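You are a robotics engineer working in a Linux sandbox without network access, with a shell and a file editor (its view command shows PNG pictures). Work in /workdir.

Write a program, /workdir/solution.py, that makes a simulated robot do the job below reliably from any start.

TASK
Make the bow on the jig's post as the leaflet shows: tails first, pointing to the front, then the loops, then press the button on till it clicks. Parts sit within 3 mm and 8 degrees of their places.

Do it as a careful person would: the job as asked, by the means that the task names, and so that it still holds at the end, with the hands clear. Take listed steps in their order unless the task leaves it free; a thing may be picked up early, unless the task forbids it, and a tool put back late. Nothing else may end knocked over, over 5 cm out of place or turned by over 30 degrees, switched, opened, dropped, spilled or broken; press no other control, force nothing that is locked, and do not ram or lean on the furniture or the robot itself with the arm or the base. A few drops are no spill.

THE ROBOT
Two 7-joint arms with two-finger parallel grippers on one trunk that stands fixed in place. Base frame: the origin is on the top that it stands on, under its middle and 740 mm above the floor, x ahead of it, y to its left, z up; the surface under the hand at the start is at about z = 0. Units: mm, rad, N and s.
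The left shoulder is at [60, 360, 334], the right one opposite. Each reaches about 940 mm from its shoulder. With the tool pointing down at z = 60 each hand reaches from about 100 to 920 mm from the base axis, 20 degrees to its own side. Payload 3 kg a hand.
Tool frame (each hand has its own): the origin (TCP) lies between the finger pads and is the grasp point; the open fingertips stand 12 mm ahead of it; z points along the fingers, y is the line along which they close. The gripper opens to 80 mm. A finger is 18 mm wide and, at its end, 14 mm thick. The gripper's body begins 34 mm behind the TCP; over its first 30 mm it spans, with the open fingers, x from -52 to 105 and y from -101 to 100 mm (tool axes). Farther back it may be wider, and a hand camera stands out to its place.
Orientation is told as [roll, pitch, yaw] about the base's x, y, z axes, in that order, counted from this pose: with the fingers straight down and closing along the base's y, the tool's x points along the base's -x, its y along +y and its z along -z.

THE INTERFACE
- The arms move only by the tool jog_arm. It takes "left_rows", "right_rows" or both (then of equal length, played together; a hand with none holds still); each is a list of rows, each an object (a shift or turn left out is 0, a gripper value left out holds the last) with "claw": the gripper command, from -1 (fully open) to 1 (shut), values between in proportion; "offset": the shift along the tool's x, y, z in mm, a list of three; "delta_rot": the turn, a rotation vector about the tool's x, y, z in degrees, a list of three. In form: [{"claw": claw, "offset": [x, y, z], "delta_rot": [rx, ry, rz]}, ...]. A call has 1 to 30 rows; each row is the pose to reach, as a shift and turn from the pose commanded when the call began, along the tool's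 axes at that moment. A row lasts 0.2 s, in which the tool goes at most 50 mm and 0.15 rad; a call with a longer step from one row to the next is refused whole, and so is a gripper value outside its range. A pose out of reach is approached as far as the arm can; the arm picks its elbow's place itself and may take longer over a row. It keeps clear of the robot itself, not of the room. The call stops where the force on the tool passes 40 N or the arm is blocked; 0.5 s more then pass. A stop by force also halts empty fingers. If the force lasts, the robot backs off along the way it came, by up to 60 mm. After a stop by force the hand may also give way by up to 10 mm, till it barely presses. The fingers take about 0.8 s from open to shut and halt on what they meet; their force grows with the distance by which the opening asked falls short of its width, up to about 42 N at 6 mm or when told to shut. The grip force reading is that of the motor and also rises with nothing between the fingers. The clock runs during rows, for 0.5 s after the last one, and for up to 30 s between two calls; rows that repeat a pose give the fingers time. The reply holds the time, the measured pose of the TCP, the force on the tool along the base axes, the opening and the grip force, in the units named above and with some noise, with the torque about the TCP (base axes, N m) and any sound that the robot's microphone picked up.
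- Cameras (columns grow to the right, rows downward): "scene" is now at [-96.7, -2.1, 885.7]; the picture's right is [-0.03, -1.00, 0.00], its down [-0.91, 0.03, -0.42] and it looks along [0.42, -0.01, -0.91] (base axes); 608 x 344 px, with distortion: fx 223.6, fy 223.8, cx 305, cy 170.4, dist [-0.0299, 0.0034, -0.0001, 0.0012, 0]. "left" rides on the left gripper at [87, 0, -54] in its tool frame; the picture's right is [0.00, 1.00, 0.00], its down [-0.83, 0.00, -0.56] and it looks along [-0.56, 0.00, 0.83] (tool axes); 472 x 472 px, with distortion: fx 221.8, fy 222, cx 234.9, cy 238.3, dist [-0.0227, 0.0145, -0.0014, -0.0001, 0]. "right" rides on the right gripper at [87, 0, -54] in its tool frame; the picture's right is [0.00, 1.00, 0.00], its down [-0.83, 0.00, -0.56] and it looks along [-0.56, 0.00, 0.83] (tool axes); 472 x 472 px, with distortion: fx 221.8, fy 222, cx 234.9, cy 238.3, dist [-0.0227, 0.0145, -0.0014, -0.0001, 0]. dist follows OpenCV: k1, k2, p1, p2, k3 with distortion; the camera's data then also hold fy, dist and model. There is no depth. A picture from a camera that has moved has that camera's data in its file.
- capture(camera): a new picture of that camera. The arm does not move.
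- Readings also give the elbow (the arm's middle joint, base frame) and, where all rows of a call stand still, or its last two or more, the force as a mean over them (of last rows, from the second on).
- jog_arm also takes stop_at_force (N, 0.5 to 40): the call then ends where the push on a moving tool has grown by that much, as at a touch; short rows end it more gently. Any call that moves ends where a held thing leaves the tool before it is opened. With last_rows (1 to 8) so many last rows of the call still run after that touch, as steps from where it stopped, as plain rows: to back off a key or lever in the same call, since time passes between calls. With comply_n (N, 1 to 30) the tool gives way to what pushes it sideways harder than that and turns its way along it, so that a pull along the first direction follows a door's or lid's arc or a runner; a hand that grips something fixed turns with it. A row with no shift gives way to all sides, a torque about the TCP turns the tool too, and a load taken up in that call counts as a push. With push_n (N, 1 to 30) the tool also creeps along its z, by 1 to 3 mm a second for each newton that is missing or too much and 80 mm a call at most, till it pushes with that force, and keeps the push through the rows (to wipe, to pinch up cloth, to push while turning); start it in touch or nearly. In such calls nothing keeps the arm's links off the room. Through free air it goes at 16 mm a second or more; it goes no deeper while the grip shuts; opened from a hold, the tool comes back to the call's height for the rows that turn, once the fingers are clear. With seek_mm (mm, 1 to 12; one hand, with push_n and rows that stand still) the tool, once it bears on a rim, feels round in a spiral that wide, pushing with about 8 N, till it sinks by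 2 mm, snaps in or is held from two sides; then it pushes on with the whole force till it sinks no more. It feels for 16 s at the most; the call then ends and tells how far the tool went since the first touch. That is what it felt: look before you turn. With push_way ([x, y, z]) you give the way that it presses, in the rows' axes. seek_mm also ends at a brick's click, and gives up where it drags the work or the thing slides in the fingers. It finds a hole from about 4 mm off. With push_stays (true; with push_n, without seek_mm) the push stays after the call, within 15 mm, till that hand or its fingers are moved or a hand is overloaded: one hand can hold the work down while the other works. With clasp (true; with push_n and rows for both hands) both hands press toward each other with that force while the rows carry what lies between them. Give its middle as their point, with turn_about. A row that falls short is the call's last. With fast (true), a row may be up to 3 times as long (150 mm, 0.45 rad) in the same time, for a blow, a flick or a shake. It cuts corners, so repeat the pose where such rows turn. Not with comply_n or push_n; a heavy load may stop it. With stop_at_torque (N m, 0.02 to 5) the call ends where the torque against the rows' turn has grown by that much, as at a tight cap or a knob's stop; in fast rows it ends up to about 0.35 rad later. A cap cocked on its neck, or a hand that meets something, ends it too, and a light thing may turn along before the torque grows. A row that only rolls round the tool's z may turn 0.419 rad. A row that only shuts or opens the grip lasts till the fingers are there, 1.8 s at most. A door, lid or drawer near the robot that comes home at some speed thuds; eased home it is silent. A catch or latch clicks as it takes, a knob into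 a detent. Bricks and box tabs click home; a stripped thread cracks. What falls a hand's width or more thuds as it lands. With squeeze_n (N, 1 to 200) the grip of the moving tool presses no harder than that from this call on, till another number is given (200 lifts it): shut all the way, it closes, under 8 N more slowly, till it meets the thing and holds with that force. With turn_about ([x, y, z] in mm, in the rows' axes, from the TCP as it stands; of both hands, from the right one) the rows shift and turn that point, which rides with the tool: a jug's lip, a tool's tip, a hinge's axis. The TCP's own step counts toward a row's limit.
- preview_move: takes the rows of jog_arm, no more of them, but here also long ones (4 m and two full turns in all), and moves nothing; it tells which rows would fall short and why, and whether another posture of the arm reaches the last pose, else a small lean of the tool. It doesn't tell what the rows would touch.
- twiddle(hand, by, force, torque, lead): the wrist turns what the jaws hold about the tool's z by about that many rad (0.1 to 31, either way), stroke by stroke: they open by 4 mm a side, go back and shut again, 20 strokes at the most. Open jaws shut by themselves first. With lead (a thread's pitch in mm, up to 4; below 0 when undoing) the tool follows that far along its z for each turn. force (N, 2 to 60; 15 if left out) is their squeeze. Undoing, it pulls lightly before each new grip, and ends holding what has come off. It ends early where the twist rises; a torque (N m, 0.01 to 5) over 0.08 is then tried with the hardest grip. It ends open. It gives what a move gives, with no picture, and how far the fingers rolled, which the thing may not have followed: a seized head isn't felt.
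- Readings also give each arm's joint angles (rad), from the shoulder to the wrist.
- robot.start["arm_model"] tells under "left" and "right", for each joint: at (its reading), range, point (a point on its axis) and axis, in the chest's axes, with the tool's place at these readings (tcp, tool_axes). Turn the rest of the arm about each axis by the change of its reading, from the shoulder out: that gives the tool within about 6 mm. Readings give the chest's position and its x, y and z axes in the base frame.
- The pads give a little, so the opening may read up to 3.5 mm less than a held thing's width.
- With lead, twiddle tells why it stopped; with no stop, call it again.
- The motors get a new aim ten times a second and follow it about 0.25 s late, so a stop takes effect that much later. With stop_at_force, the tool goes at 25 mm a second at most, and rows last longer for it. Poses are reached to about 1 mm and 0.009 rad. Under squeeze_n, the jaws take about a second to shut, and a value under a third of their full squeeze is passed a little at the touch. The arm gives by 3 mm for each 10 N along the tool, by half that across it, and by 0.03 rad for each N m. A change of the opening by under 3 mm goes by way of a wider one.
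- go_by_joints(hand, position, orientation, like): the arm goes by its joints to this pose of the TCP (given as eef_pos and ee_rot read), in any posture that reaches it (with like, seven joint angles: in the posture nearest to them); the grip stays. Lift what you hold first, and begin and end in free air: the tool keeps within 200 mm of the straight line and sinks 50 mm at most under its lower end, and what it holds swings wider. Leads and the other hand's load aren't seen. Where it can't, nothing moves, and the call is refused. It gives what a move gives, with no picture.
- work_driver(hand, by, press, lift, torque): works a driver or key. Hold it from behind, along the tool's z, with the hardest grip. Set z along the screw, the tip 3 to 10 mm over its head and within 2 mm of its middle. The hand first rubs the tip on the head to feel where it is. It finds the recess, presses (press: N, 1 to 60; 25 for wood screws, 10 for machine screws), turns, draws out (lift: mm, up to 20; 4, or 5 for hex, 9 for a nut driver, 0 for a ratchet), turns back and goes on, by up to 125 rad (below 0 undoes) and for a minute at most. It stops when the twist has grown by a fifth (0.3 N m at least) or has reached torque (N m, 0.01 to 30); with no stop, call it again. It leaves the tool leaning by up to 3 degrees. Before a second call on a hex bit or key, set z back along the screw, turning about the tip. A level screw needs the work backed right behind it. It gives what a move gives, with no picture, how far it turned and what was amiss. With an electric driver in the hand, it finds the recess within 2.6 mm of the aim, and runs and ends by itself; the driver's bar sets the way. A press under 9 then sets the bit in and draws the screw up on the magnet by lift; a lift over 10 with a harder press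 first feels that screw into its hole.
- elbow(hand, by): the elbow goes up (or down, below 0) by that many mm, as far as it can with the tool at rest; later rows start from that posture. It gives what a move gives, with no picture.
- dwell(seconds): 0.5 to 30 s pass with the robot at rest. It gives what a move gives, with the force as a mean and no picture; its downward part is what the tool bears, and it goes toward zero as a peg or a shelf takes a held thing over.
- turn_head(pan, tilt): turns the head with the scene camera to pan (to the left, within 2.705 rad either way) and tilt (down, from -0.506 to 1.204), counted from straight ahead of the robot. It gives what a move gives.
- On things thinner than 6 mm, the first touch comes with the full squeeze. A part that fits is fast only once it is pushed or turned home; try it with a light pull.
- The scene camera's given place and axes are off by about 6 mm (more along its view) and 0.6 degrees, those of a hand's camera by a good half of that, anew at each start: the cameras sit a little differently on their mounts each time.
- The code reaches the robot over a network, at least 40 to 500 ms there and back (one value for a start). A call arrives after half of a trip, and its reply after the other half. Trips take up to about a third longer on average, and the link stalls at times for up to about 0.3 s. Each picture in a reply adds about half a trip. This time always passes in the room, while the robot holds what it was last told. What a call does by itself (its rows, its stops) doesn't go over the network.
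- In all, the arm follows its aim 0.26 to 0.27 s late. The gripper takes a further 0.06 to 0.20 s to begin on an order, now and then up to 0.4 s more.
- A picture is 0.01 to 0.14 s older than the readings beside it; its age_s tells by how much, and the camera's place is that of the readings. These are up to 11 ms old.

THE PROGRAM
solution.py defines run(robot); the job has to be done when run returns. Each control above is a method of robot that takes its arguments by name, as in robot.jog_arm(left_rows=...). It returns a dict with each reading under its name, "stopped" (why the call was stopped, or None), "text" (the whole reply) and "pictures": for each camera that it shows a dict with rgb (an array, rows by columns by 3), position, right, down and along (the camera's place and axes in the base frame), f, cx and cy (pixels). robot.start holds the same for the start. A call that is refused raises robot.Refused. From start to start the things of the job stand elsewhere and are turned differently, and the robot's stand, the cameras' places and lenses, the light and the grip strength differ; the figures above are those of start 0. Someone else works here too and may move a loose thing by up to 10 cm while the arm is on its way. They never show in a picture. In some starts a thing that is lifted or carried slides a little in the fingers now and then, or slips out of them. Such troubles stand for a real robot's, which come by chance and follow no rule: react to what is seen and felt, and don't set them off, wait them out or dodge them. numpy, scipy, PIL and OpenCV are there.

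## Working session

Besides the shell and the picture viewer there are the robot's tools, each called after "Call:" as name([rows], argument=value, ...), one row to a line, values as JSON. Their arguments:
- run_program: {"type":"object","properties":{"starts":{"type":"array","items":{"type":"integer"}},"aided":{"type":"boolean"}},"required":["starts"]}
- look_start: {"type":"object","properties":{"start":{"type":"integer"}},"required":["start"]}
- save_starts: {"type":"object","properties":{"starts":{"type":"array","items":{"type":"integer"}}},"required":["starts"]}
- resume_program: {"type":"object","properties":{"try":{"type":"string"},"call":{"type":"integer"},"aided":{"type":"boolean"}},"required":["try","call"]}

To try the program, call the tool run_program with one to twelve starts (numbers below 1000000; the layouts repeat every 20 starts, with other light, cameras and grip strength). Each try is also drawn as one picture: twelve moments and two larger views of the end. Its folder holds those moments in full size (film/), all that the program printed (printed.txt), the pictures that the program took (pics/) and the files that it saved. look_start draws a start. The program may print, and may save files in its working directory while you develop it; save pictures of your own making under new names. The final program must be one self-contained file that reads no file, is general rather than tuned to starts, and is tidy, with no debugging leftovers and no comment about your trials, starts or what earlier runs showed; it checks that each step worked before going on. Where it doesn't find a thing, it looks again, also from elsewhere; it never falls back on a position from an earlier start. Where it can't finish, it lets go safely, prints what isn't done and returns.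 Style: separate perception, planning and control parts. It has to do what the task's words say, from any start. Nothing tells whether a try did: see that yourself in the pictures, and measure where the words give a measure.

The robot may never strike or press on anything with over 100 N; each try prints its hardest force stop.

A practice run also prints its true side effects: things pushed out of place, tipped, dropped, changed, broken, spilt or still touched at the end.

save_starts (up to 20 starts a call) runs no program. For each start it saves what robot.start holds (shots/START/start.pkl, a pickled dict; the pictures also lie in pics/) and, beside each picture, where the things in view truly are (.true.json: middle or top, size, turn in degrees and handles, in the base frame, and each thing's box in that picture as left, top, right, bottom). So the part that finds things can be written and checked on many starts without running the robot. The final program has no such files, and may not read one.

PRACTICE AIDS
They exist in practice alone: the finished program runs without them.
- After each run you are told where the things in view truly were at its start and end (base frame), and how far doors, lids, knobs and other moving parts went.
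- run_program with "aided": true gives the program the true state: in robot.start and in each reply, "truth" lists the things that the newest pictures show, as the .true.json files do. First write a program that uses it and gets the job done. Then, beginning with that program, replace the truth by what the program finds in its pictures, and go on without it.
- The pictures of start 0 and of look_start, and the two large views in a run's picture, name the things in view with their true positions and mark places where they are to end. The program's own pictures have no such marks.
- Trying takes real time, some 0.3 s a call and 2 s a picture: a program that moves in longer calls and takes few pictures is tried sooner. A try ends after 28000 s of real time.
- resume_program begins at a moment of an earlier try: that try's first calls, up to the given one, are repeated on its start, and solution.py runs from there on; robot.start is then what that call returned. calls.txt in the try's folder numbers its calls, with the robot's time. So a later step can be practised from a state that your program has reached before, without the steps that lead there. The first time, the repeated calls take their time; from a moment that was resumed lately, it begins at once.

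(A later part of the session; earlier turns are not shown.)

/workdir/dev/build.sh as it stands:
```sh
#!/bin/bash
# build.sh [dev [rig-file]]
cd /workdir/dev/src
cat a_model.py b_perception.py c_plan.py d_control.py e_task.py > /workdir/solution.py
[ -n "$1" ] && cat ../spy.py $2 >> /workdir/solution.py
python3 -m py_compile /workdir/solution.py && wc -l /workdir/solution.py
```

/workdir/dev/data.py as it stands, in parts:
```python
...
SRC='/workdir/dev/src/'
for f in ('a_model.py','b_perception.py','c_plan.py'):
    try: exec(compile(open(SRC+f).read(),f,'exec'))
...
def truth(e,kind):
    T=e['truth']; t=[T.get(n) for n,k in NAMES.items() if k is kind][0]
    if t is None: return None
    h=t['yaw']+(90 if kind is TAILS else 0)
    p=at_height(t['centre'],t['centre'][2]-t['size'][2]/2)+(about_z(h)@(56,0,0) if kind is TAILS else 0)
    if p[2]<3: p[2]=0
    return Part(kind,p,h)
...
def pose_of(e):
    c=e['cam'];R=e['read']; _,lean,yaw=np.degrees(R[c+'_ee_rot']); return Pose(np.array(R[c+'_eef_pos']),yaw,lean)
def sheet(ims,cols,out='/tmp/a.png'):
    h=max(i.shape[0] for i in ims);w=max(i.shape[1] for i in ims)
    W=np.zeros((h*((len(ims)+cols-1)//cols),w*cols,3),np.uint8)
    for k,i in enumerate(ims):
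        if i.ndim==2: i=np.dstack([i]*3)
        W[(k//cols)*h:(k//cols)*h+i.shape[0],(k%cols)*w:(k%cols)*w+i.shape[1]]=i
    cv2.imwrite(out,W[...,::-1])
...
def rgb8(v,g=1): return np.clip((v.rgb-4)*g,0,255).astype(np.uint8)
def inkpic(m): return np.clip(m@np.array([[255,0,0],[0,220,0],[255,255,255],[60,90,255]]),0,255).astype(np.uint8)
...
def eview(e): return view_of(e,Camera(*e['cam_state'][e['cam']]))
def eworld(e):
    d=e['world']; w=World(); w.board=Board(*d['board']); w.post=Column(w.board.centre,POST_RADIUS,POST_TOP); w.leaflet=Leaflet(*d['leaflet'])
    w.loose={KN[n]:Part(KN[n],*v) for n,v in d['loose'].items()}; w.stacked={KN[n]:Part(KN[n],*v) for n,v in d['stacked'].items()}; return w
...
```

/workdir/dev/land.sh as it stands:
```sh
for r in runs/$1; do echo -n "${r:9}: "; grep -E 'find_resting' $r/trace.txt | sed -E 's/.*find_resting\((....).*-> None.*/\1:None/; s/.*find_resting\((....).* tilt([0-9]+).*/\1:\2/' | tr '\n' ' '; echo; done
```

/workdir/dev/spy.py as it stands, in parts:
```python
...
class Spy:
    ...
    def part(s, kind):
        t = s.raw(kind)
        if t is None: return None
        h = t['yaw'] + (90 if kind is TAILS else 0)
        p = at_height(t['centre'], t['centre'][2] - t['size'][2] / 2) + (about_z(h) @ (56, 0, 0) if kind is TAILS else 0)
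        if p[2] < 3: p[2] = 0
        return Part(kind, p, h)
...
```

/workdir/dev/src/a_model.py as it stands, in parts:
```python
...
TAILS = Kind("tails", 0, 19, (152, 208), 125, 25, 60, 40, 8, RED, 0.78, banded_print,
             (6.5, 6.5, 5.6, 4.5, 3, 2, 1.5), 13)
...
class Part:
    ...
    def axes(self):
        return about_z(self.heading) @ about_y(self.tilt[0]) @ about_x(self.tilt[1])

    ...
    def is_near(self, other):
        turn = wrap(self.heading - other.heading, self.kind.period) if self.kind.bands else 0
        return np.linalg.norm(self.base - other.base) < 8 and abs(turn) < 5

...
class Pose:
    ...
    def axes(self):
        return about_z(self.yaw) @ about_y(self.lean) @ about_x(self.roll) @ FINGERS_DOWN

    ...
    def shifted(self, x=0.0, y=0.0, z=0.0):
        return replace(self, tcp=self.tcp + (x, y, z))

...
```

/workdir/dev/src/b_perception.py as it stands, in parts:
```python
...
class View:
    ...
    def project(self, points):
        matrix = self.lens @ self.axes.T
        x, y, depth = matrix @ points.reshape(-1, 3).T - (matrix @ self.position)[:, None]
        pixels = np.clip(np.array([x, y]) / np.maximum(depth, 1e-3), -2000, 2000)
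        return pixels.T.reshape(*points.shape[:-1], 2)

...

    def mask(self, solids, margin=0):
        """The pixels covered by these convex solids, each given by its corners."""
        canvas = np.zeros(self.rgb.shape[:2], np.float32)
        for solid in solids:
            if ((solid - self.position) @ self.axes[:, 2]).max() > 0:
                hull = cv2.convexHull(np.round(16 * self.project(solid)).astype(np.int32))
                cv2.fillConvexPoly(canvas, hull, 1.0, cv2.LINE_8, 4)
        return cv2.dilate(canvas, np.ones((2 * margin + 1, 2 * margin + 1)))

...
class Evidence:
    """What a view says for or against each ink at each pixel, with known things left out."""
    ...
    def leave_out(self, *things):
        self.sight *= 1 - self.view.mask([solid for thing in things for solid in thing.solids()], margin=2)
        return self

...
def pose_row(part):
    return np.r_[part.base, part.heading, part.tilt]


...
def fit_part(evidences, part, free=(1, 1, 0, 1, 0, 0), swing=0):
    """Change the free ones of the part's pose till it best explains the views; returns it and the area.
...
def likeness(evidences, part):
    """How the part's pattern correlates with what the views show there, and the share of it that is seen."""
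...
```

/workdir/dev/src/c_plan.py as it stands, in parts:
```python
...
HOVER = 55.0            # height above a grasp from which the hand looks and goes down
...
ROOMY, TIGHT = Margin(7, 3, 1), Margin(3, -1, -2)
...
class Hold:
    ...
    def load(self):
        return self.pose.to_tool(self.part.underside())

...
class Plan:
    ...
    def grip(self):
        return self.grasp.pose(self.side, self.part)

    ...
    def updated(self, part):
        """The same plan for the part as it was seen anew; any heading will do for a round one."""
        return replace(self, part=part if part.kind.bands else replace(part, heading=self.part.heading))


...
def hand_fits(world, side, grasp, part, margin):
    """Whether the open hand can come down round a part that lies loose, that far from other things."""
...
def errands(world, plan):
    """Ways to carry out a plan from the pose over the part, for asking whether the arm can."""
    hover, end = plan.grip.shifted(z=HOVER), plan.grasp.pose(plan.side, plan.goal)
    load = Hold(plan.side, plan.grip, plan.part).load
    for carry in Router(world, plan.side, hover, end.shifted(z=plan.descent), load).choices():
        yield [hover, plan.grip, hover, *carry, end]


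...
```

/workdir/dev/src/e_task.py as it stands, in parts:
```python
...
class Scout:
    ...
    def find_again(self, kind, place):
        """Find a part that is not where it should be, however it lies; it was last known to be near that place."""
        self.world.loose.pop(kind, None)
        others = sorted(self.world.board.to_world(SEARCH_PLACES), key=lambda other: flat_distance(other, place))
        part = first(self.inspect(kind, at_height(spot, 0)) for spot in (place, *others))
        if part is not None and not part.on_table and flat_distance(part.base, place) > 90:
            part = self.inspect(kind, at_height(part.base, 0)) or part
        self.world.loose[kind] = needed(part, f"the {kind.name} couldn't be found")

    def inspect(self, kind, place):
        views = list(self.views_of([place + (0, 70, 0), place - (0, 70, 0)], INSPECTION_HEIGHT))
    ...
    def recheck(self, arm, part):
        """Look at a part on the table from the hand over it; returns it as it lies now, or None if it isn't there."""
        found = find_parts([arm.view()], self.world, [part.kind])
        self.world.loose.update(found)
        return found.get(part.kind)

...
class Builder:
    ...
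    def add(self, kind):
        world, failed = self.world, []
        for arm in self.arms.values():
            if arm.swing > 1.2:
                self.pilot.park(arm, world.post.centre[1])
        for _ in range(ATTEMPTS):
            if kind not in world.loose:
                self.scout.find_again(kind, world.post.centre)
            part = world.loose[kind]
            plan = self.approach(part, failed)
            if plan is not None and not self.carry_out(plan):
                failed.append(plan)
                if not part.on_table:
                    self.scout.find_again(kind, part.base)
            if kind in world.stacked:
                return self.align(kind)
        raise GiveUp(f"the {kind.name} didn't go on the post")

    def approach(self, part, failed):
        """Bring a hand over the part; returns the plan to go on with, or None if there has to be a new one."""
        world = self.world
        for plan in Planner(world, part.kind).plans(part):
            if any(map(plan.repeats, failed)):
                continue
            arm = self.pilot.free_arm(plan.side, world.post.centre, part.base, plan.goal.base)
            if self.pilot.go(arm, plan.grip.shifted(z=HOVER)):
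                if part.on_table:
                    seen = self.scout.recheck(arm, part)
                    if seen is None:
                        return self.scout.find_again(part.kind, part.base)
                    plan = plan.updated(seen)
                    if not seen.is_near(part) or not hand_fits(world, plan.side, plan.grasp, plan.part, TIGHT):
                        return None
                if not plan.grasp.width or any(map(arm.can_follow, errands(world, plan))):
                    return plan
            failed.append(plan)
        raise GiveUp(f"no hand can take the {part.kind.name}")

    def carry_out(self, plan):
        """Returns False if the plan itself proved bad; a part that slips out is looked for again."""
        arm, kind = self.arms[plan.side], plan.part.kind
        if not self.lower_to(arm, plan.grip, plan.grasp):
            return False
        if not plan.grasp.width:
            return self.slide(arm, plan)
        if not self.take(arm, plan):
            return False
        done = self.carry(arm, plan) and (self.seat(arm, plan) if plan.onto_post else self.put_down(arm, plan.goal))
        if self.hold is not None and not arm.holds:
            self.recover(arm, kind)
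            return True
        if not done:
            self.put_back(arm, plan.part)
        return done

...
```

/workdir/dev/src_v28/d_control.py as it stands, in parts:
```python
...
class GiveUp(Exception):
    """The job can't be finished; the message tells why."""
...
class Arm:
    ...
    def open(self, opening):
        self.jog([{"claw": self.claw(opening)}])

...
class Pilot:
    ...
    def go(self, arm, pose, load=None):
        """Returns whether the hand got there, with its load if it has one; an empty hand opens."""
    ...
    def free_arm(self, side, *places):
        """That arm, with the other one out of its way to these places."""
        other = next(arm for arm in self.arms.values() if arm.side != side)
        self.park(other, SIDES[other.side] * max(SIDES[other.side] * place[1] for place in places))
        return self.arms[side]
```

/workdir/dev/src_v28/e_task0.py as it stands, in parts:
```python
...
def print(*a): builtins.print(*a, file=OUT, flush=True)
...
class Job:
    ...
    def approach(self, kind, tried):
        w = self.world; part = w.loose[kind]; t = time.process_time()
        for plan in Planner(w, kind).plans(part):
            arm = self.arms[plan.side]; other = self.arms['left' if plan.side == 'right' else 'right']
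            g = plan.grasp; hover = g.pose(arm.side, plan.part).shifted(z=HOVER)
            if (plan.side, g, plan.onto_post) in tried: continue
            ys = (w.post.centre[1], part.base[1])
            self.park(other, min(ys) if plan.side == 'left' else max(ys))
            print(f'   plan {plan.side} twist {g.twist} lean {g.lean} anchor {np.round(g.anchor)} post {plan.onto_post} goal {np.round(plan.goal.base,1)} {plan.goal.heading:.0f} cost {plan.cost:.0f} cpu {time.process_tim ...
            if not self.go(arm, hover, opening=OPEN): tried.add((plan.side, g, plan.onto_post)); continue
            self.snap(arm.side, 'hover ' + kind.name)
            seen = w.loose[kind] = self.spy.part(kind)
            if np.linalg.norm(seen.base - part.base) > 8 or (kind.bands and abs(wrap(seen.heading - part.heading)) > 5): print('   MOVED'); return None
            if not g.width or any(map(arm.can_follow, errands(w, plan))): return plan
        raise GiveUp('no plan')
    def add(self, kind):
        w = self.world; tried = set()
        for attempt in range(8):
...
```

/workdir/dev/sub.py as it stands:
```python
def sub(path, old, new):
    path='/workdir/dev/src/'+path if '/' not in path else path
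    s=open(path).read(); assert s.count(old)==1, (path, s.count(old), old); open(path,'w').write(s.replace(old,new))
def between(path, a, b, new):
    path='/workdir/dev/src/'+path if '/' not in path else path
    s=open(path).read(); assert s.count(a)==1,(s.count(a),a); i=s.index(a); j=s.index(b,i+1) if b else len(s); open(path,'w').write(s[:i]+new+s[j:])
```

Call:
run_program(starts=[45,58,47], aided=true)

```text
start 45: the program ran to its end; ended at 870 s after 486 calls; force stops 0; side effects: none; picture: runs/033_start45/film.png
truly, at the start (base frame, mm): banded ribbon tails middle [466.0, 407.0, 6.0], turned -80.0 degrees; snowflake ribbon loops middle [232.0, 345.0, 15.0], turned 64.0 degrees; red striped ribbon loops middle [220.0, -193.0, 15.0], turned 59.0 degrees; dotted ribbon loops middle [368.0, -145.0, 15.0], turned -112.0 degrees; small lime ribbon loops middle [489.0, -141.0, 20.0], turned -118.0 degrees; red bow button middle [537.0, -265.0, 17.0], turned -139.0 degrees; bow leaflet middle [651.0, 85.0, 133.0], turned -91.0 degrees; green bow back middle [360.0, 120.0, 51.0], turned -90.0 degrees
truly, at the end (base frame, mm): banded ribbon tails middle [304.0, 121.0, 25.0], turned -90.0 degrees; snowflake ribbon loops middle [360.0, 121.0, 46.0], turned -60.0 degrees; red striped ribbon loops middle [360.0, 121.0, 58.0], turned 60.0 degrees; dotted ribbon loops middle [360.0, 120.0, 70.0], turned 180.0 degrees; small lime ribbon loops middle [359.0, 120.0, 87.0], turned -91.0 degrees; red bow button middle [360.0, 120.0, 96.0], turned -89.0 degrees
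The bow is made.
true turns [0, 0, 0, 0, -1] calls 486 recover recover recover recover untwist recover recover recover recover recover recover recover

start 58: the program ran to its end; ended at 1060 s after 609 calls; force stops 0; side effects: none; picture: runs/033_start58/film.png
truly, at the start (base frame, mm): banded ribbon tails middle [457.0, 572.0, 6.0], turned -96.0 degrees; snowflake ribbon loops middle [183.0, 553.0, 15.0], turned -120.0 degrees; red striped ribbon loops middle [194.0, 65.0, 15.0], turned -97.0 degrees; dotted ribbon loops middle [311.0, 51.0, 15.0], turned -104.0 degrees; small lime ribbon loops middle [448.0, 85.0, 20.0], turned -95.0 degrees; red bow button middle [574.0, -39.0, 17.0], turned -122.0 degrees; bow leaflet middle [633.0, 245.0, 133.0], turned -86.0 degrees; green bow back middle [360.0, 320.0, 51.0], turned -90.0 degrees
truly, at the end (base frame, mm): banded ribbon tails middle [304.0, 321.0, 25.0], turned -91.0 degrees; snowflake ribbon loops middle [359.0, 320.0, 46.0], turned 120.0 degrees; red striped ribbon loops middle [360.0, 321.0, 58.0], turned -121.0 degrees; dotted ribbon loops middle [360.0, 320.0, 70.0], turned -1.0 degrees; small lime ribbon loops middle [359.0, 320.0, 87.0], turned -92.0 degrees; red bow button middle [360.0, 320.0, 96.0], turned -137.0 degrees
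The bow is made.
true turns [-1, 0, -1, -1, -2] calls 609 recover recover recover recover recover recover recover recover recover recover recover

start 47: the program ran to its end; ended at 365 s after 202 calls; force stops 0; side effects: none; picture: runs/033_start47/film.png
truly, at the start (base frame, mm): banded ribbon tails middle [435.0, 380.0, 6.0], turned -90.0 degrees; snowflake ribbon loops middle [243.0, 405.0, 15.0], turned -87.0 degrees; red striped ribbon loops middle [135.0, -134.0, 15.0], turned 92.0 degrees; dotted ribbon loops middle [267.0, -193.0, 15.0], turned -102.0 degrees; small lime ribbon loops middle [516.0, -157.0, 20.0], turned -23.0 degrees; red bow button middle [456.0, -240.0, 17.0], turned -83.0 degrees; bow leaflet middle [616.0, 150.0, 133.0], turned -89.0 degrees; green bow back middle [360.0, 120.0, 51.0], turned -90.0 degrees
truly, at the end (base frame, mm): banded ribbon tails middle [400.0, 370.0, 6.0], turned -159.0 degrees; snowflake ribbon loops middle [243.0, 405.0, 15.0], turned -87.0 degrees; red striped ribbon loops middle [135.0, -134.0, 15.0], turned 92.0 degrees; dotted ribbon loops middle [267.0, -193.0, 15.0], turned -102.0 degrees; small lime ribbon loops middle [516.0, -157.0, 20.0], turned -23.0 degrees; red bow button middle [456.0, -240.0, 17.0], turned -83.0 degrees
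Stopped: the tails didn't go on the post.
Not done: the tails: not on the post; the snowflake loops: not on the post; the striped loops: not on the post; the dotted loops: not on the post; the lime loops: not on the post; the button: not on the post.
true turns [-69, -27, 32, 78, 67] calls 202 recover recover find_again find_again find_again find_again find_again find_again find_again find_again find_again
```

```bash
cd /workdir; cat /tmp/mc0.txt /tmp/mc1.txt; bash dev/land.sh '033_*'; grep -E 'find_resting|approach|find_parts' runs/033_start47/trace.txt | tail -14 | cut -c1-170
```

```text
{'hub': 29, 'direct': 261, 'band': 9, 'push': 1} worst 22 s
{'hub': 30, 'direct': 262, 'band': 5, 'push': 3} worst 33 s
start45: tail:0 tail:0 snow:0 snow:0 stri:0 stri:0 dott:10 dott:10 dott:0 lime:0 lime:2 butt:0 
start47: tail:0 tail:10 tail:10 tail:0 tail:0 tail:0 tail:0 tail:0 tail:0 tail:0 tail:0 tail:0 
start58: tail:3 tail:1 snow:0 snow:26 stri:1 stri:8 dott:0 dott:7 lime:5 lime:5 lime:None lime:None lime:None lime:17 lime:None butt:0 
       = find_parts([tail]) -> {} 
         = find_resting(tail [418.2 319.    0. ]) -> tail[418.5 319.3   0. ] h290 ERR[-1.6  1.6  0.  -0.5] tilt0 cpu 5
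   > approach(tail[418.5 319.3   0. ] h290) call 163
       = find_parts([tail]) -> {} 
         = find_resting(tail [418.5 319.3   0. ]) -> tail[418.3 319.    0. ] h290 ERR[-1.7  1.3  0.  -0.6] tilt0 cpu 5
   > approach(tail[418.3 319.    0. ] h290) call 172
       = find_parts([tail]) -> {} 
         = find_resting(tail [418.3 319.    0. ]) -> tail[418.5 319.3   0. ] h290 ERR[-1.6  1.6  0.  -0.5] tilt0 cpu 5
   > approach(tail[418.5 319.3   0. ] h290) call 181
       = find_parts([tail]) -> {} 
         = find_resting(tail [418.5 319.3   0. ]) -> tail[418.6 319.1   0. ] h291 ERR[-1.4  1.4  0.  -0.4] tilt0 cpu 6
   > approach(tail[418.6 319.1   0. ] h291) call 190
       = find_parts([tail]) -> {} 
         = find_resting(tail [418.6 319.1   0. ]) -> tail[418.3 318.8   0. ] h290 ERR[-1.7  1.1  0.  -0.6] tilt0 cpu 6
```

```bash
cd /workdir; cat > /tmp/t.py <<'E'
exec(open('/workdir/dev/data.py').read())
L=pickle.load(open('/workdir/runs/033_start47/log.pkl','rb'))
e=[e for e in L if 'recheck' in e['tag']][-1]; v=eview(e); w=eworld(e); p=truth(e,TAILS) or w.loose[TAILS]
ev=[Evidence(v,w.board).leave_out(w.leaflet)]; print(likeness(ev,p),pose_of(e)); q=fit_part(ev,w.loose[TAILS])[0]; print(pose_row(q),pose_row(p),likeness(ev,q))
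sheet([rgb8(v),inkpic(v.inks*ev[0].sight[...,None])],2)
E
timeout 100 python3 /tmp/t.py
```

```text
(0.0, 0.0) Pose(tcp=array([419.7, 316.7,  71.6]), yaw=np.float64(-69.32789321082961), lean=np.float64(34.72124238492788), roll=0.0)
[418.65 319.14   0.   290.6    0.     0.  ] [420.07 317.72   0.   -69.     0.     0.  ] (0.0, 0.0)
```

View /tmp/a.png

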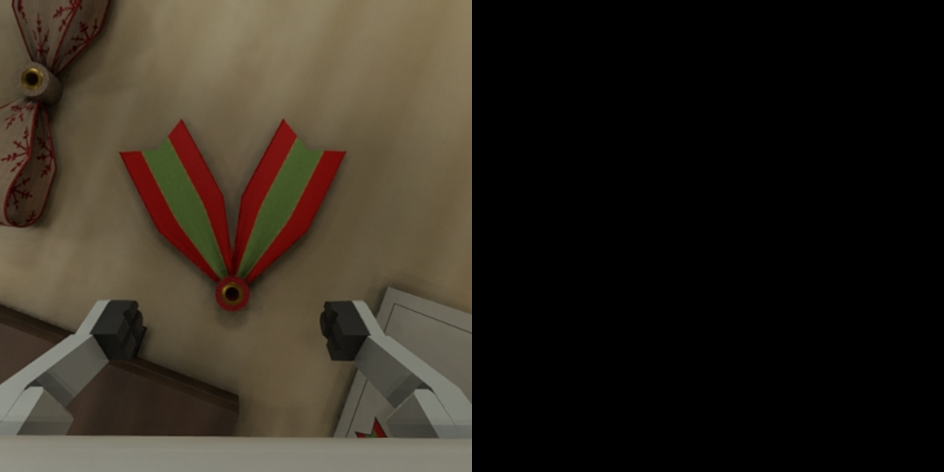

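```bash
cd /workdir; cat > /tmp/e.py <<'E'
exec(open('/workdir/dev/sub.py').read())
A,B,C,D,E='a_model.py','b_perception.py','c_plan.py','d_control.py','e_task.py'
sub(B,"np.maximum(depth, 1e-3), -2000, 2000)","np.maximum(depth, 1e-3), -30000, 30000)")
sub(B,'''        for solid in solids:
            if ((solid - self.position) @ self.axes[:, 2]).max() > 0:
''','''        for solid in map(self.part_in_front, solids):
            if len(solid):
''')
sub(B,'''    def mask(self, solids''','''    def part_in_front(self, solid):
        """The corners of a convex solid, cut off just in front of the camera."""
        depths = (solid - self.position) @ self.axes[:, 2] - 8
        cuts = [solid[i] + (solid[j] - solid[i]) * depths[i] / (depths[i] - depths[j])
                for i in np.flatnonzero(depths > 0) for j in np.flatnonzero(depths <= 0)]
        return np.array([*solid[depths > 0], *cuts])

    def mask(self, solids''')
between(E,'''            arm = self.pilot.free_arm(plan.side, world.post.centre, part.base, plan.goal.base)''','''            failed.append(plan)
        raise GiveUp(f"no hand''','''            arm = self.arms[plan.side]
            if self.hover(plan):
                if part.on_table:
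                    seen = self.scout.recheck(arm, part)
                    if seen is None:
                        seen = self.scout.find_again(part.kind, part.base)
                        if not (seen.is_near(part) and seen.on_table and self.hover(plan)):
                            return None
                    plan = plan.updated(seen)
                    if not seen.is_near(part) or not hand_fits(world, plan.side, plan.grasp, plan.part, TIGHT):
                        return None
                if not plan.grasp.width or any(map(arm.can_follow, errands(world, plan))):
                    return plan
''')
sub(E,'''    def carry_out(self, plan):''','''    def hover(self, plan):
        arm = self.pilot.free_arm(plan.side, self.world.post.centre, plan.part.base, plan.goal.base)
        return self.pilot.go(arm, plan.grip.shifted(z=HOVER))

    def carry_out(self, plan):''')
sub(E,'''f"the {kind.name} couldn't be found")
''','''f"the {kind.name} couldn't be found")
        return part
''')
E
python3 /tmp/e.py; timeout 100 python3 /tmp/t.py
```

```text
(np.float64(0.9506417169683631), 1.0) Pose(tcp=array([419.7, 316.7,  71.6]), yaw=np.float64(-69.32789321082961), lean=np.float64(34.72124238492788), roll=0.0)
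[419.12 318.36   0.   290.45   0.     0.  ] [420.07 317.72   0.   -69.     0.     0.  ] (np.float64(0.9791058588360161), 1.0)
```

View /tmp/a.png

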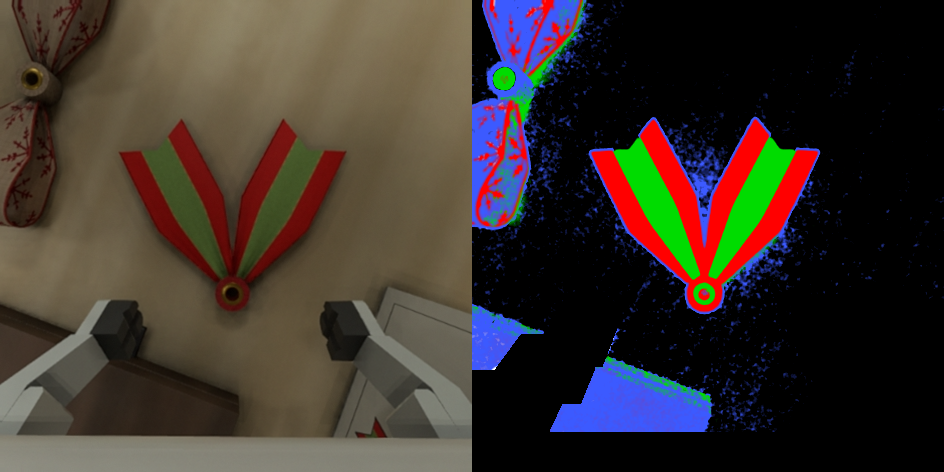

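```bash
cd /workdir; dev/build.sh; cat > dev/lint.py <<'E'
import ast,re,collections
src=open('/workdir/solution.py').read(); tree=ast.parse(src); words=collections.Counter(re.findall(r'[A-Za-z_]\w*',src))
for n in ast.walk(tree):
    if isinstance(n,(ast.FunctionDef,ast.ClassDef)) and words[n.name]<2 and not n.name.startswith('__'): print('unused',n.name)
    if isinstance(n,ast.Name) and isinstance(n.ctx,ast.Store) and words[n.id]<2: print('unused',n.id)
    if isinstance(n,ast.alias) and words[n.asname or n.name]<2: print('unused import',n.name)
    if isinstance(n,ast.FunctionDef):
        used={x.id for x in ast.walk(n) if isinstance(x,ast.Name) and isinstance(x.ctx,ast.Load)}
        for x in [a.arg for a in n.args.args]+[x.id for x in ast.walk(n) if isinstance(x,ast.Name) and isinstance(x.ctx,ast.Store)]:
            if x not in used and x not in('_','self'): print('unused local',n.name,x)
print('long lines',[i+1 for i,l in enumerate(src.splitlines()) if len(l)>120])
E
python3 dev/lint.py
```

```text
1860 /workdir/solution.py
unused local banded_print along
unused run
unused import least_squares
unused import minimize
long lines [444, 545, 616, 619, 692, 897, 922, 926, 971, 1055, 1271, 1279, 1286, 1407, 1537, 1755, 1839]
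```

Call:
run_program(starts=[100,101,102,103,104,105,106,107,108,109])

```text
start 100: the program ran to its end; ended at 316 s after 207 calls; force stops 0; side effects: none; picture: runs/034_start100/film.png
truly, at the start (base frame, mm): banded ribbon tails middle [434.0, 306.0, 6.0], turned -113.0 degrees; snowflake ribbon loops middle [196.0, 267.0, 15.0], turned -112.0 degrees; red striped ribbon loops middle [174.0, -207.0, 15.0], turned -62.0 degrees; dotted ribbon loops middle [303.0, -236.0, 15.0], turned -85.0 degrees; small lime ribbon loops middle [467.0, -249.0, 20.0], turned -118.0 degrees; red bow button middle [489.0, -362.0, 17.0], turned -75.0 degrees; bow leaflet middle [643.0, 34.0, 133.0], turned -89.0 degrees
truly, at the end (base frame, mm): banded ribbon tails middle [304.0, 20.0, 25.0], turned -90.0 degrees; snowflake ribbon loops middle [360.0, 20.0, 46.0], turned -59.0 degrees; red striped ribbon loops middle [360.0, 20.0, 58.0], turned -119.0 degrees; dotted ribbon loops middle [360.0, 20.0, 70.0], turned -179.0 degrees; small lime ribbon loops middle [359.0, 20.0, 87.0], turned -90.0 degrees; red bow button middle [360.0, 20.0, 96.0], turned -60.0 degrees
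The bow is made.

start 101: the program ran to its end; ended at 270 s after 174 calls; force stops 0; side effects: none; picture: runs/034_start101/film.png
truly, at the start (base frame, mm): banded ribbon tails middle [438.0, 588.0, 6.0], turned -87.0 degrees; red striped ribbon loops middle [224.0, 1.0, 15.0], turned -85.0 degrees; dotted ribbon loops middle [308.0, -12.0, 15.0], turned -86.0 degrees; small lime ribbon loops middle [532.0, 68.0, 20.0], turned -108.0 degrees; red bow button middle [533.0, -45.0, 17.0], turned -52.0 degrees; bow leaflet middle [643.0, 427.0, 133.0], turned -89.0 degrees; green bow back middle [360.0, 320.0, 51.0], turned -90.0 degrees
truly, at the end (base frame, mm): banded ribbon tails middle [305.0, 320.0, 25.0], turned -90.0 degrees; snowflake ribbon loops middle [360.0, 320.0, 46.0], turned -60.0 degrees; red striped ribbon loops middle [360.0, 320.0, 58.0], turned 60.0 degrees; dotted ribbon loops middle [360.0, 320.0, 70.0], turned -1.0 degrees; small lime ribbon loops middle [360.0, 321.0, 87.0], turned -90.0 degrees; red bow button middle [360.0, 320.0, 96.0], turned -67.0 degrees
The bow is made.

start 102: the program ran to its end; ended at 405 s after 295 calls; force stops 1, the hardest at 40 N; side effects: pressed on workroom wally+ with the arm or base; picture: runs/034_start102/film.png
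truly, at the start (base frame, mm): banded ribbon tails middle [535.0, 641.0, 6.0], turned -132.0 degrees; red striped ribbon loops middle [159.0, 114.0, 15.0], turned -55.0 degrees; dotted ribbon loops middle [324.0, -4.0, 15.0], turned -82.0 degrees; small lime ribbon loops middle [454.0, 50.0, 20.0], turned -109.0 degrees; red bow button middle [585.0, -38.0, 17.0], turned -26.0 degrees; bow leaflet middle [620.0, 236.0, 133.0], turned -91.0 degrees; green bow back middle [360.0, 320.0, 51.0], turned -90.0 degrees
truly, at the end (base frame, mm): banded ribbon tails middle [573.0, 590.0, 6.0], turned -77.0 degrees; red striped ribbon loops middle [159.0, 114.0, 15.0], turned -55.0 degrees; dotted ribbon loops middle [324.0, -4.0, 15.0], turned -82.0 degrees; small lime ribbon loops middle [454.0, 50.0, 20.0], turned -109.0 degrees; red bow button middle [585.0, -38.0, 17.0], turned -26.0 degrees
Stopped: the tails didn't go on the post.
Not done: the tails: not on the post; the snowflake loops: not on the post; the striped loops: not on the post; the dotted loops: not on the post; the lime loops: not on the post; the button: not on the post.

start 103: the program ran to its end; ended at 286 s after 218 calls; force stops 0; side effects: none; picture: runs/034_start103/film.png
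truly, at the start (base frame, mm): banded ribbon tails middle [354.0, 328.0, 6.0], turned -88.0 degrees; snowflake ribbon loops middle [200.0, 334.0, 15.0], turned -109.0 degrees; red striped ribbon loops middle [147.0, -199.0, 15.0], turned -67.0 degrees; dotted ribbon loops middle [280.0, -248.0, 15.0], turned -104.0 degrees; small lime ribbon loops middle [402.0, -194.0, 20.0], turned -81.0 degrees; red bow button middle [373.0, -309.0, 17.0], turned 132.0 degrees; bow leaflet middle [583.0, 96.0, 133.0], turned -89.0 degrees; green bow back middle [310.0, 20.0, 51.0], turned -90.0 degrees
truly, at the end (base frame, mm): banded ribbon tails middle [254.0, 20.0, 25.0], turned -90.0 degrees; snowflake ribbon loops middle [310.0, 20.0, 46.0], turned 121.0 degrees; red striped ribbon loops middle [310.0, 20.0, 58.0], turned 60.0 degrees; dotted ribbon loops middle [310.0, 20.0, 70.0], turned 180.0 degrees; small lime ribbon loops middle [310.0, 21.0, 87.0], turned -90.0 degrees; red bow button middle [310.0, 20.0, 96.0], turned 177.0 degrees; bow leaflet middle [583.0, 96.0, 133.0], turned -89.0 degrees
The bow is made.

start 104: the program ran to its end; ended at 252 s after 175 calls; force stops 0; side effects: none; picture: runs/034_start104/film.png
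truly, at the start (base frame, mm): banded ribbon tails middle [480.0, 415.0, 6.0], turned -97.0 degrees; snowflake ribbon loops middle [252.0, 423.0, 15.0], turned 89.0 degrees; red striped ribbon loops middle [154.0, -74.0, 15.0], turned -111.0 degrees; dotted ribbon loops middle [346.0, -196.0, 15.0], turned -94.0 degrees; small lime ribbon loops middle [443.0, -132.0, 20.0], turned -79.0 degrees; red bow button middle [463.0, -243.0, 17.0], turned -106.0 degrees; bow leaflet middle [602.0, 74.0, 133.0], turned -87.0 degrees; green bow back middle [360.0, 120.0, 51.0], turned -90.0 degrees
truly, at the end (base frame, mm): banded ribbon tails middle [305.0, 120.0, 25.0], turned -90.0 degrees; snowflake ribbon loops middle [360.0, 120.0, 46.0], turned -60.0 degrees; red striped ribbon loops middle [361.0, 120.0, 58.0], turned -120.0 degrees; dotted ribbon loops middle [360.0, 120.0, 70.0], turned -179.0 degrees; small lime ribbon loops middle [360.0, 120.0, 87.0], turned -89.0 degrees; red bow button middle [360.0, 120.0, 96.0], turned -105.0 degrees
The bow is made.

start 105: the program ran to its end; ended at 294 s after 187 calls; force stops 0; side effects: none; picture: runs/034_start105/film.png
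truly, at the start (base frame, mm): banded ribbon tails middle [466.0, 407.0, 6.0], turned -80.0 degrees; snowflake ribbon loops middle [232.0, 345.0, 15.0], turned 64.0 degrees; red striped ribbon loops middle [220.0, -193.0, 15.0], turned 59.0 degrees; dotted ribbon loops middle [368.0, -145.0, 15.0], turned -112.0 degrees; small lime ribbon loops middle [489.0, -141.0, 20.0], turned -118.0 degrees; red bow button middle [537.0, -265.0, 17.0], turned -139.0 degrees; bow leaflet middle [651.0, 85.0, 133.0], turned -91.0 degrees; green bow back middle [360.0, 120.0, 51.0], turned -90.0 degrees
truly, at the end (base frame, mm): banded ribbon tails middle [305.0, 119.0, 25.0], turned -89.0 degrees; snowflake ribbon loops middle [360.0, 120.0, 46.0], turned -60.0 degrees; red striped ribbon loops middle [360.0, 120.0, 58.0], turned 60.0 degrees; dotted ribbon loops middle [360.0, 119.0, 70.0], turned 180.0 degrees; small lime ribbon loops middle [360.0, 120.0, 87.0], turned -90.0 degrees; red bow button middle [360.0, 120.0, 96.0], turned -138.0 degrees
The bow is made.

start 106: the program ran to its end; ended at 269 s after 187 calls; force stops 0; side effects: none; picture: runs/034_start106/film.png
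truly, at the start (base frame, mm): banded ribbon tails middle [414.0, 426.0, 6.0], turned 120.0 degrees; snowflake ribbon loops middle [226.0, 459.0, 15.0], turned -75.0 degrees; red striped ribbon loops middle [120.0, -117.0, 15.0], turned -107.0 degrees; dotted ribbon loops middle [306.0, -190.0, 15.0], turned -105.0 degrees; small lime ribbon loops middle [404.0, -124.0, 20.0], turned 99.0 degrees; red bow button middle [515.0, -162.0, 17.0], turned -84.0 degrees; bow leaflet middle [601.0, 90.0, 133.0], turned -89.0 degrees; green bow back middle [310.0, 120.0, 51.0], turned -90.0 degrees
truly, at the end (base frame, mm): banded ribbon tails middle [255.0, 119.0, 25.0], turned -90.0 degrees; snowflake ribbon loops middle [310.0, 119.0, 46.0], turned 120.0 degrees; red striped ribbon loops middle [310.0, 119.0, 58.0], turned -120.0 degrees; dotted ribbon loops middle [310.0, 119.0, 70.0], turned 0.0 degrees; small lime ribbon loops middle [310.0, 120.0, 87.0], turned 90.0 degrees; red bow button middle [310.0, 120.0, 96.0], turned -83.0 degrees
The bow is made.

start 107: the program ran to its end; ended at 317 s after 224 calls; force stops 0; side effects: none; picture: runs/034_start107/film.png
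truly, at the start (base frame, mm): banded ribbon tails middle [435.0, 380.0, 6.0], turned -90.0 degrees; snowflake ribbon loops middle [243.0, 405.0, 15.0], turned -87.0 degrees; red striped ribbon loops middle [135.0, -134.0, 15.0], turned 92.0 degrees; dotted ribbon loops middle [267.0, -193.0, 15.0], turned -102.0 degrees; small lime ribbon loops middle [516.0, -157.0, 20.0], turned -23.0 degrees; red bow button middle [456.0, -240.0, 17.0], turned -83.0 degrees; bow leaflet middle [616.0, 150.0, 133.0], turned -89.0 degrees; green bow back middle [360.0, 120.0, 51.0], turned -90.0 degrees
truly, at the end (base frame, mm): banded ribbon tails middle [304.0, 120.0, 25.0], turned -91.0 degrees; snowflake ribbon loops middle [360.0, 119.0, 46.0], turned 119.0 degrees; red striped ribbon loops middle [359.0, 119.0, 58.0], turned 60.0 degrees; dotted ribbon loops middle [360.0, 120.0, 70.0], turned -180.0 degrees; small lime ribbon loops middle [360.0, 119.0, 87.0], turned 91.0 degrees; red bow button middle [360.0, 120.0, 96.0], turned -82.0 degrees
The bow is made.

start 108: the program ran to its end; ended at 343 s after 197 calls; force stops 0; side effects: none; picture: runs/034_start108/film.png
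truly, at the start (base frame, mm): banded ribbon tails middle [451.0, 266.0, 6.0], turned -112.0 degrees; snowflake ribbon loops middle [257.0, 307.0, 15.0], turned 98.0 degrees; red striped ribbon loops middle [217.0, -300.0, 15.0], turned -69.0 degrees; dotted ribbon loops middle [354.0, -309.0, 15.0], turned -88.0 degrees; small lime ribbon loops middle [433.0, -291.0, 20.0], turned -81.0 degrees; red bow button middle [513.0, -283.0, 17.0], turned -28.0 degrees; bow leaflet middle [660.0, -50.0, 133.0], turned -90.0 degrees; green bow back middle [360.0, -30.0, 51.0], turned -90.0 degrees
truly, at the end (base frame, mm): banded ribbon tails middle [304.0, -29.0, 25.0], turned -91.0 degrees; snowflake ribbon loops middle [359.0, -30.0, 46.0], turned 119.0 degrees; red striped ribbon loops middle [359.0, -30.0, 58.0], turned -122.0 degrees; dotted ribbon loops middle [359.0, -30.0, 70.0], turned 179.0 degrees; small lime ribbon loops middle [360.0, -29.0, 87.0], turned -91.0 degrees; red bow button middle [360.0, -30.0, 96.0], turned 2.0 degrees
The bow is made.

start 109: the program ran to its end; ended at 268 s after 182 calls; force stops 0; side effects: none; picture: runs/034_start109/film.png
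truly, at the start (base frame, mm): banded ribbon tails middle [444.0, 309.0, 6.0], turned -87.0 degrees; snowflake ribbon loops middle [256.0, 319.0, 15.0], turned -111.0 degrees; red striped ribbon loops middle [256.0, -233.0, 15.0], turned -106.0 degrees; dotted ribbon loops middle [375.0, -307.0, 15.0], turned -91.0 degrees; small lime ribbon loops middle [457.0, -231.0, 20.0], turned -110.0 degrees; red bow button middle [546.0, -275.0, 17.0], turned -9.0 degrees; bow leaflet middle [634.0, -16.0, 133.0], turned -88.0 degrees
truly, at the end (base frame, mm): banded ribbon tails middle [305.0, 17.0, 25.0], turned -87.0 degrees; snowflake ribbon loops middle [360.0, 20.0, 46.0], turned 122.0 degrees; red striped ribbon loops middle [361.0, 20.0, 58.0], turned -118.0 degrees; dotted ribbon loops middle [361.0, 20.0, 70.0], turned 1.0 degrees; small lime ribbon loops middle [360.0, 21.0, 87.0], turned -90.0 degrees; red bow button middle [360.0, 20.0, 96.0], turned -9.0 degrees
The bow is made.
```

```bash
cd /workdir; ls runs | tail -15; ls runs/034_start102; cat runs/034_start102/printed.txt; wc -l dev/src/*
```

```text
032_start52
032_start58
033_start45
033_start47
033_start58
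034_start100
034_start101
034_start102
034_start103
034_start104
034_start105
034_start106
034_start107
034_start108
034_start109
calls.txt
film
film.png
pics
printed.txt
solution.py
Stopped: the tails didn't go on the post.
Not done: the tails: not on the post; the snowflake loops: not on the post; the striped loops: not on the post; the dotted loops: not on the post; the lime loops: not on the post; the button: not on the post.
  380 dev/src/a_model.py
  457 dev/src/b_perception.py
  459 dev/src/c_plan.py
  202 dev/src/d_control.py
  362 dev/src/e_task.py
  163 dev/src/e_task0.py
 2023 total
```

```bash
cd /workdir; cat runs/034_start102/calls.txt | cut -c1-220 | head -150
```

```text
1 1.1 s jog_arm
2 2.1 s jog_arm
3 2.5 s preview_move
4 4.2 s jog_arm
5 4.4 s preview_move
6 6.2 s jog_arm
7 6.4 s capture
8 6.7 s capture
9 13.4 s preview_move
10 15.9 s jog_arm
11 16.1 s preview_move
12 19.1 s jog_arm
13 19.3 s capture
14 19.6 s preview_move
15 23.1 s jog_arm
16 23.3 s capture
17 25.8 s preview_move
18 29.6 s jog_arm
19 29.8 s capture
20 32.9 s preview_move
21 35.0 s jog_arm
22 35.2 s capture
23 35.6 s preview_move
24 37.1 s jog_arm
25 38.2 s jog_arm
26 39.3 s jog_arm
27 41.4 s jog_arm
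28 42.9 s jog_arm
29 43.0 s capture
30 44.9 s jog_arm
31 45.0 s preview_move
32 47.7 s jog_arm
33 52.4 s jog_arm
34 53.5 s jog_arm
35 55.8 s jog_arm
36 57.4 s jog_arm
37 57.8 s preview_move
38 61.3 s jog_arm
39 62.2 s elbow
40 62.4 s preview_move
41 65.2 s jog_arm
42 66.2 s elbow
43 66.3 s preview_move
44 68.9 s jog_arm
45 69.0 s preview_move
46 71.6 s jog_arm
47 72.6 s elbow
48 72.8 s preview_move
49 75.3 s jog_arm
50 76.3 s elbow
51 76.5 s preview_move
52 79.2 s jog_arm
53 79.4 s preview_move
54 82.2 s jog_arm
55 83.2 s elbow
56 83.4 s preview_move
57 84.7 s jog_arm
58 85.7 s elbow
59 85.9 s preview_move
60 86.8 s jog_arm
61 87.0 s preview_move
62 87.9 s jog_arm
63 88.8 s elbow
64 89.0 s preview_move
65 90.8 s jog_arm
66 91.8 s elbow
67 92.0 s preview_move
68 94.1 s jog_arm
69 94.3 s preview_move
70 97.4 s jog_arm
71 98.3 s elbow
72 98.5 s preview_move
73 101.3 s jog_arm
74 102.2 s elbow
75 102.4 s preview_move
76 105.2 s jog_arm
77 105.4 s preview_move
78 108.6 s jog_arm
79 109.6 s elbow
80 109.8 s preview_move
81 112.3 s jog_arm
82 113.3 s elbow
83 113.4 s preview_move
84 116.6 s jog_arm
85 118.2 s preview_move
86 119.9 s jog_arm
87 120.1 s capture
88 120.5 s preview_move
89 122.0 s jog_arm
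90 123.1 s jog_arm
91 124.2 s jog_arm
92 125.3 s jog_arm
93 127.5 s jog_arm
94 128.8 s jog_arm
95 128.9 s capture
96 130.6 s jog_arm
97 130.8 s preview_move
98 131.9 s jog_arm
99 136.5 s jog_arm
100 137.6 s jog_arm
101 139.9 s jog_arm
102 141.0 s jog_arm
103 142.5 s preview_move
104 143.6 s jog_arm
105 143.7 s capture
106 144.1 s preview_move
107 146.3 s jog_arm
108 147.4 s jog_arm
109 148.5 s jog_arm
110 149.6 s jog_arm
111 151.7 s jog_arm
112 153.2 s jog_arm
113 153.3 s capture
114 155.0 s jog_arm
115 155.2 s preview_move
116 156.2 s jog_arm
117 160.7 s jog_arm
118 161.8 s jog_arm
119 164.1 s jog_arm
120 165.7 s jog_arm
121 167.3 s preview_move
122 168.4 s jog_arm
123 168.6 s capture
124 169.0 s preview_move
125 170.5 s jog_arm
126 171.6 s jog_arm
127 173.7 s jog_arm
128 175.0 s jog_arm
129 175.1 s capture
130 176.8 s jog_arm
131 177.1 s preview_move
132 178.2 s jog_arm
133 182.9 s jog_arm
134 184.0 s jog_arm
135 186.3 s jog_arm
136 187.4 s jog_arm
137 189.0 s preview_move
138 190.1 s jog_arm
139 190.2 s capture
140 190.6 s preview_move
141 192.1 s jog_arm
142 193.2 s jog_arm
143 195.3 s jog_arm
144 196.8 s jog_arm
145 196.9 s capture
146 198.6 s jog_arm
147 198.8 s preview_move
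148 199.8 s jog_arm
149 204.5 s jog_arm
150 205.6 s jog_arm
```

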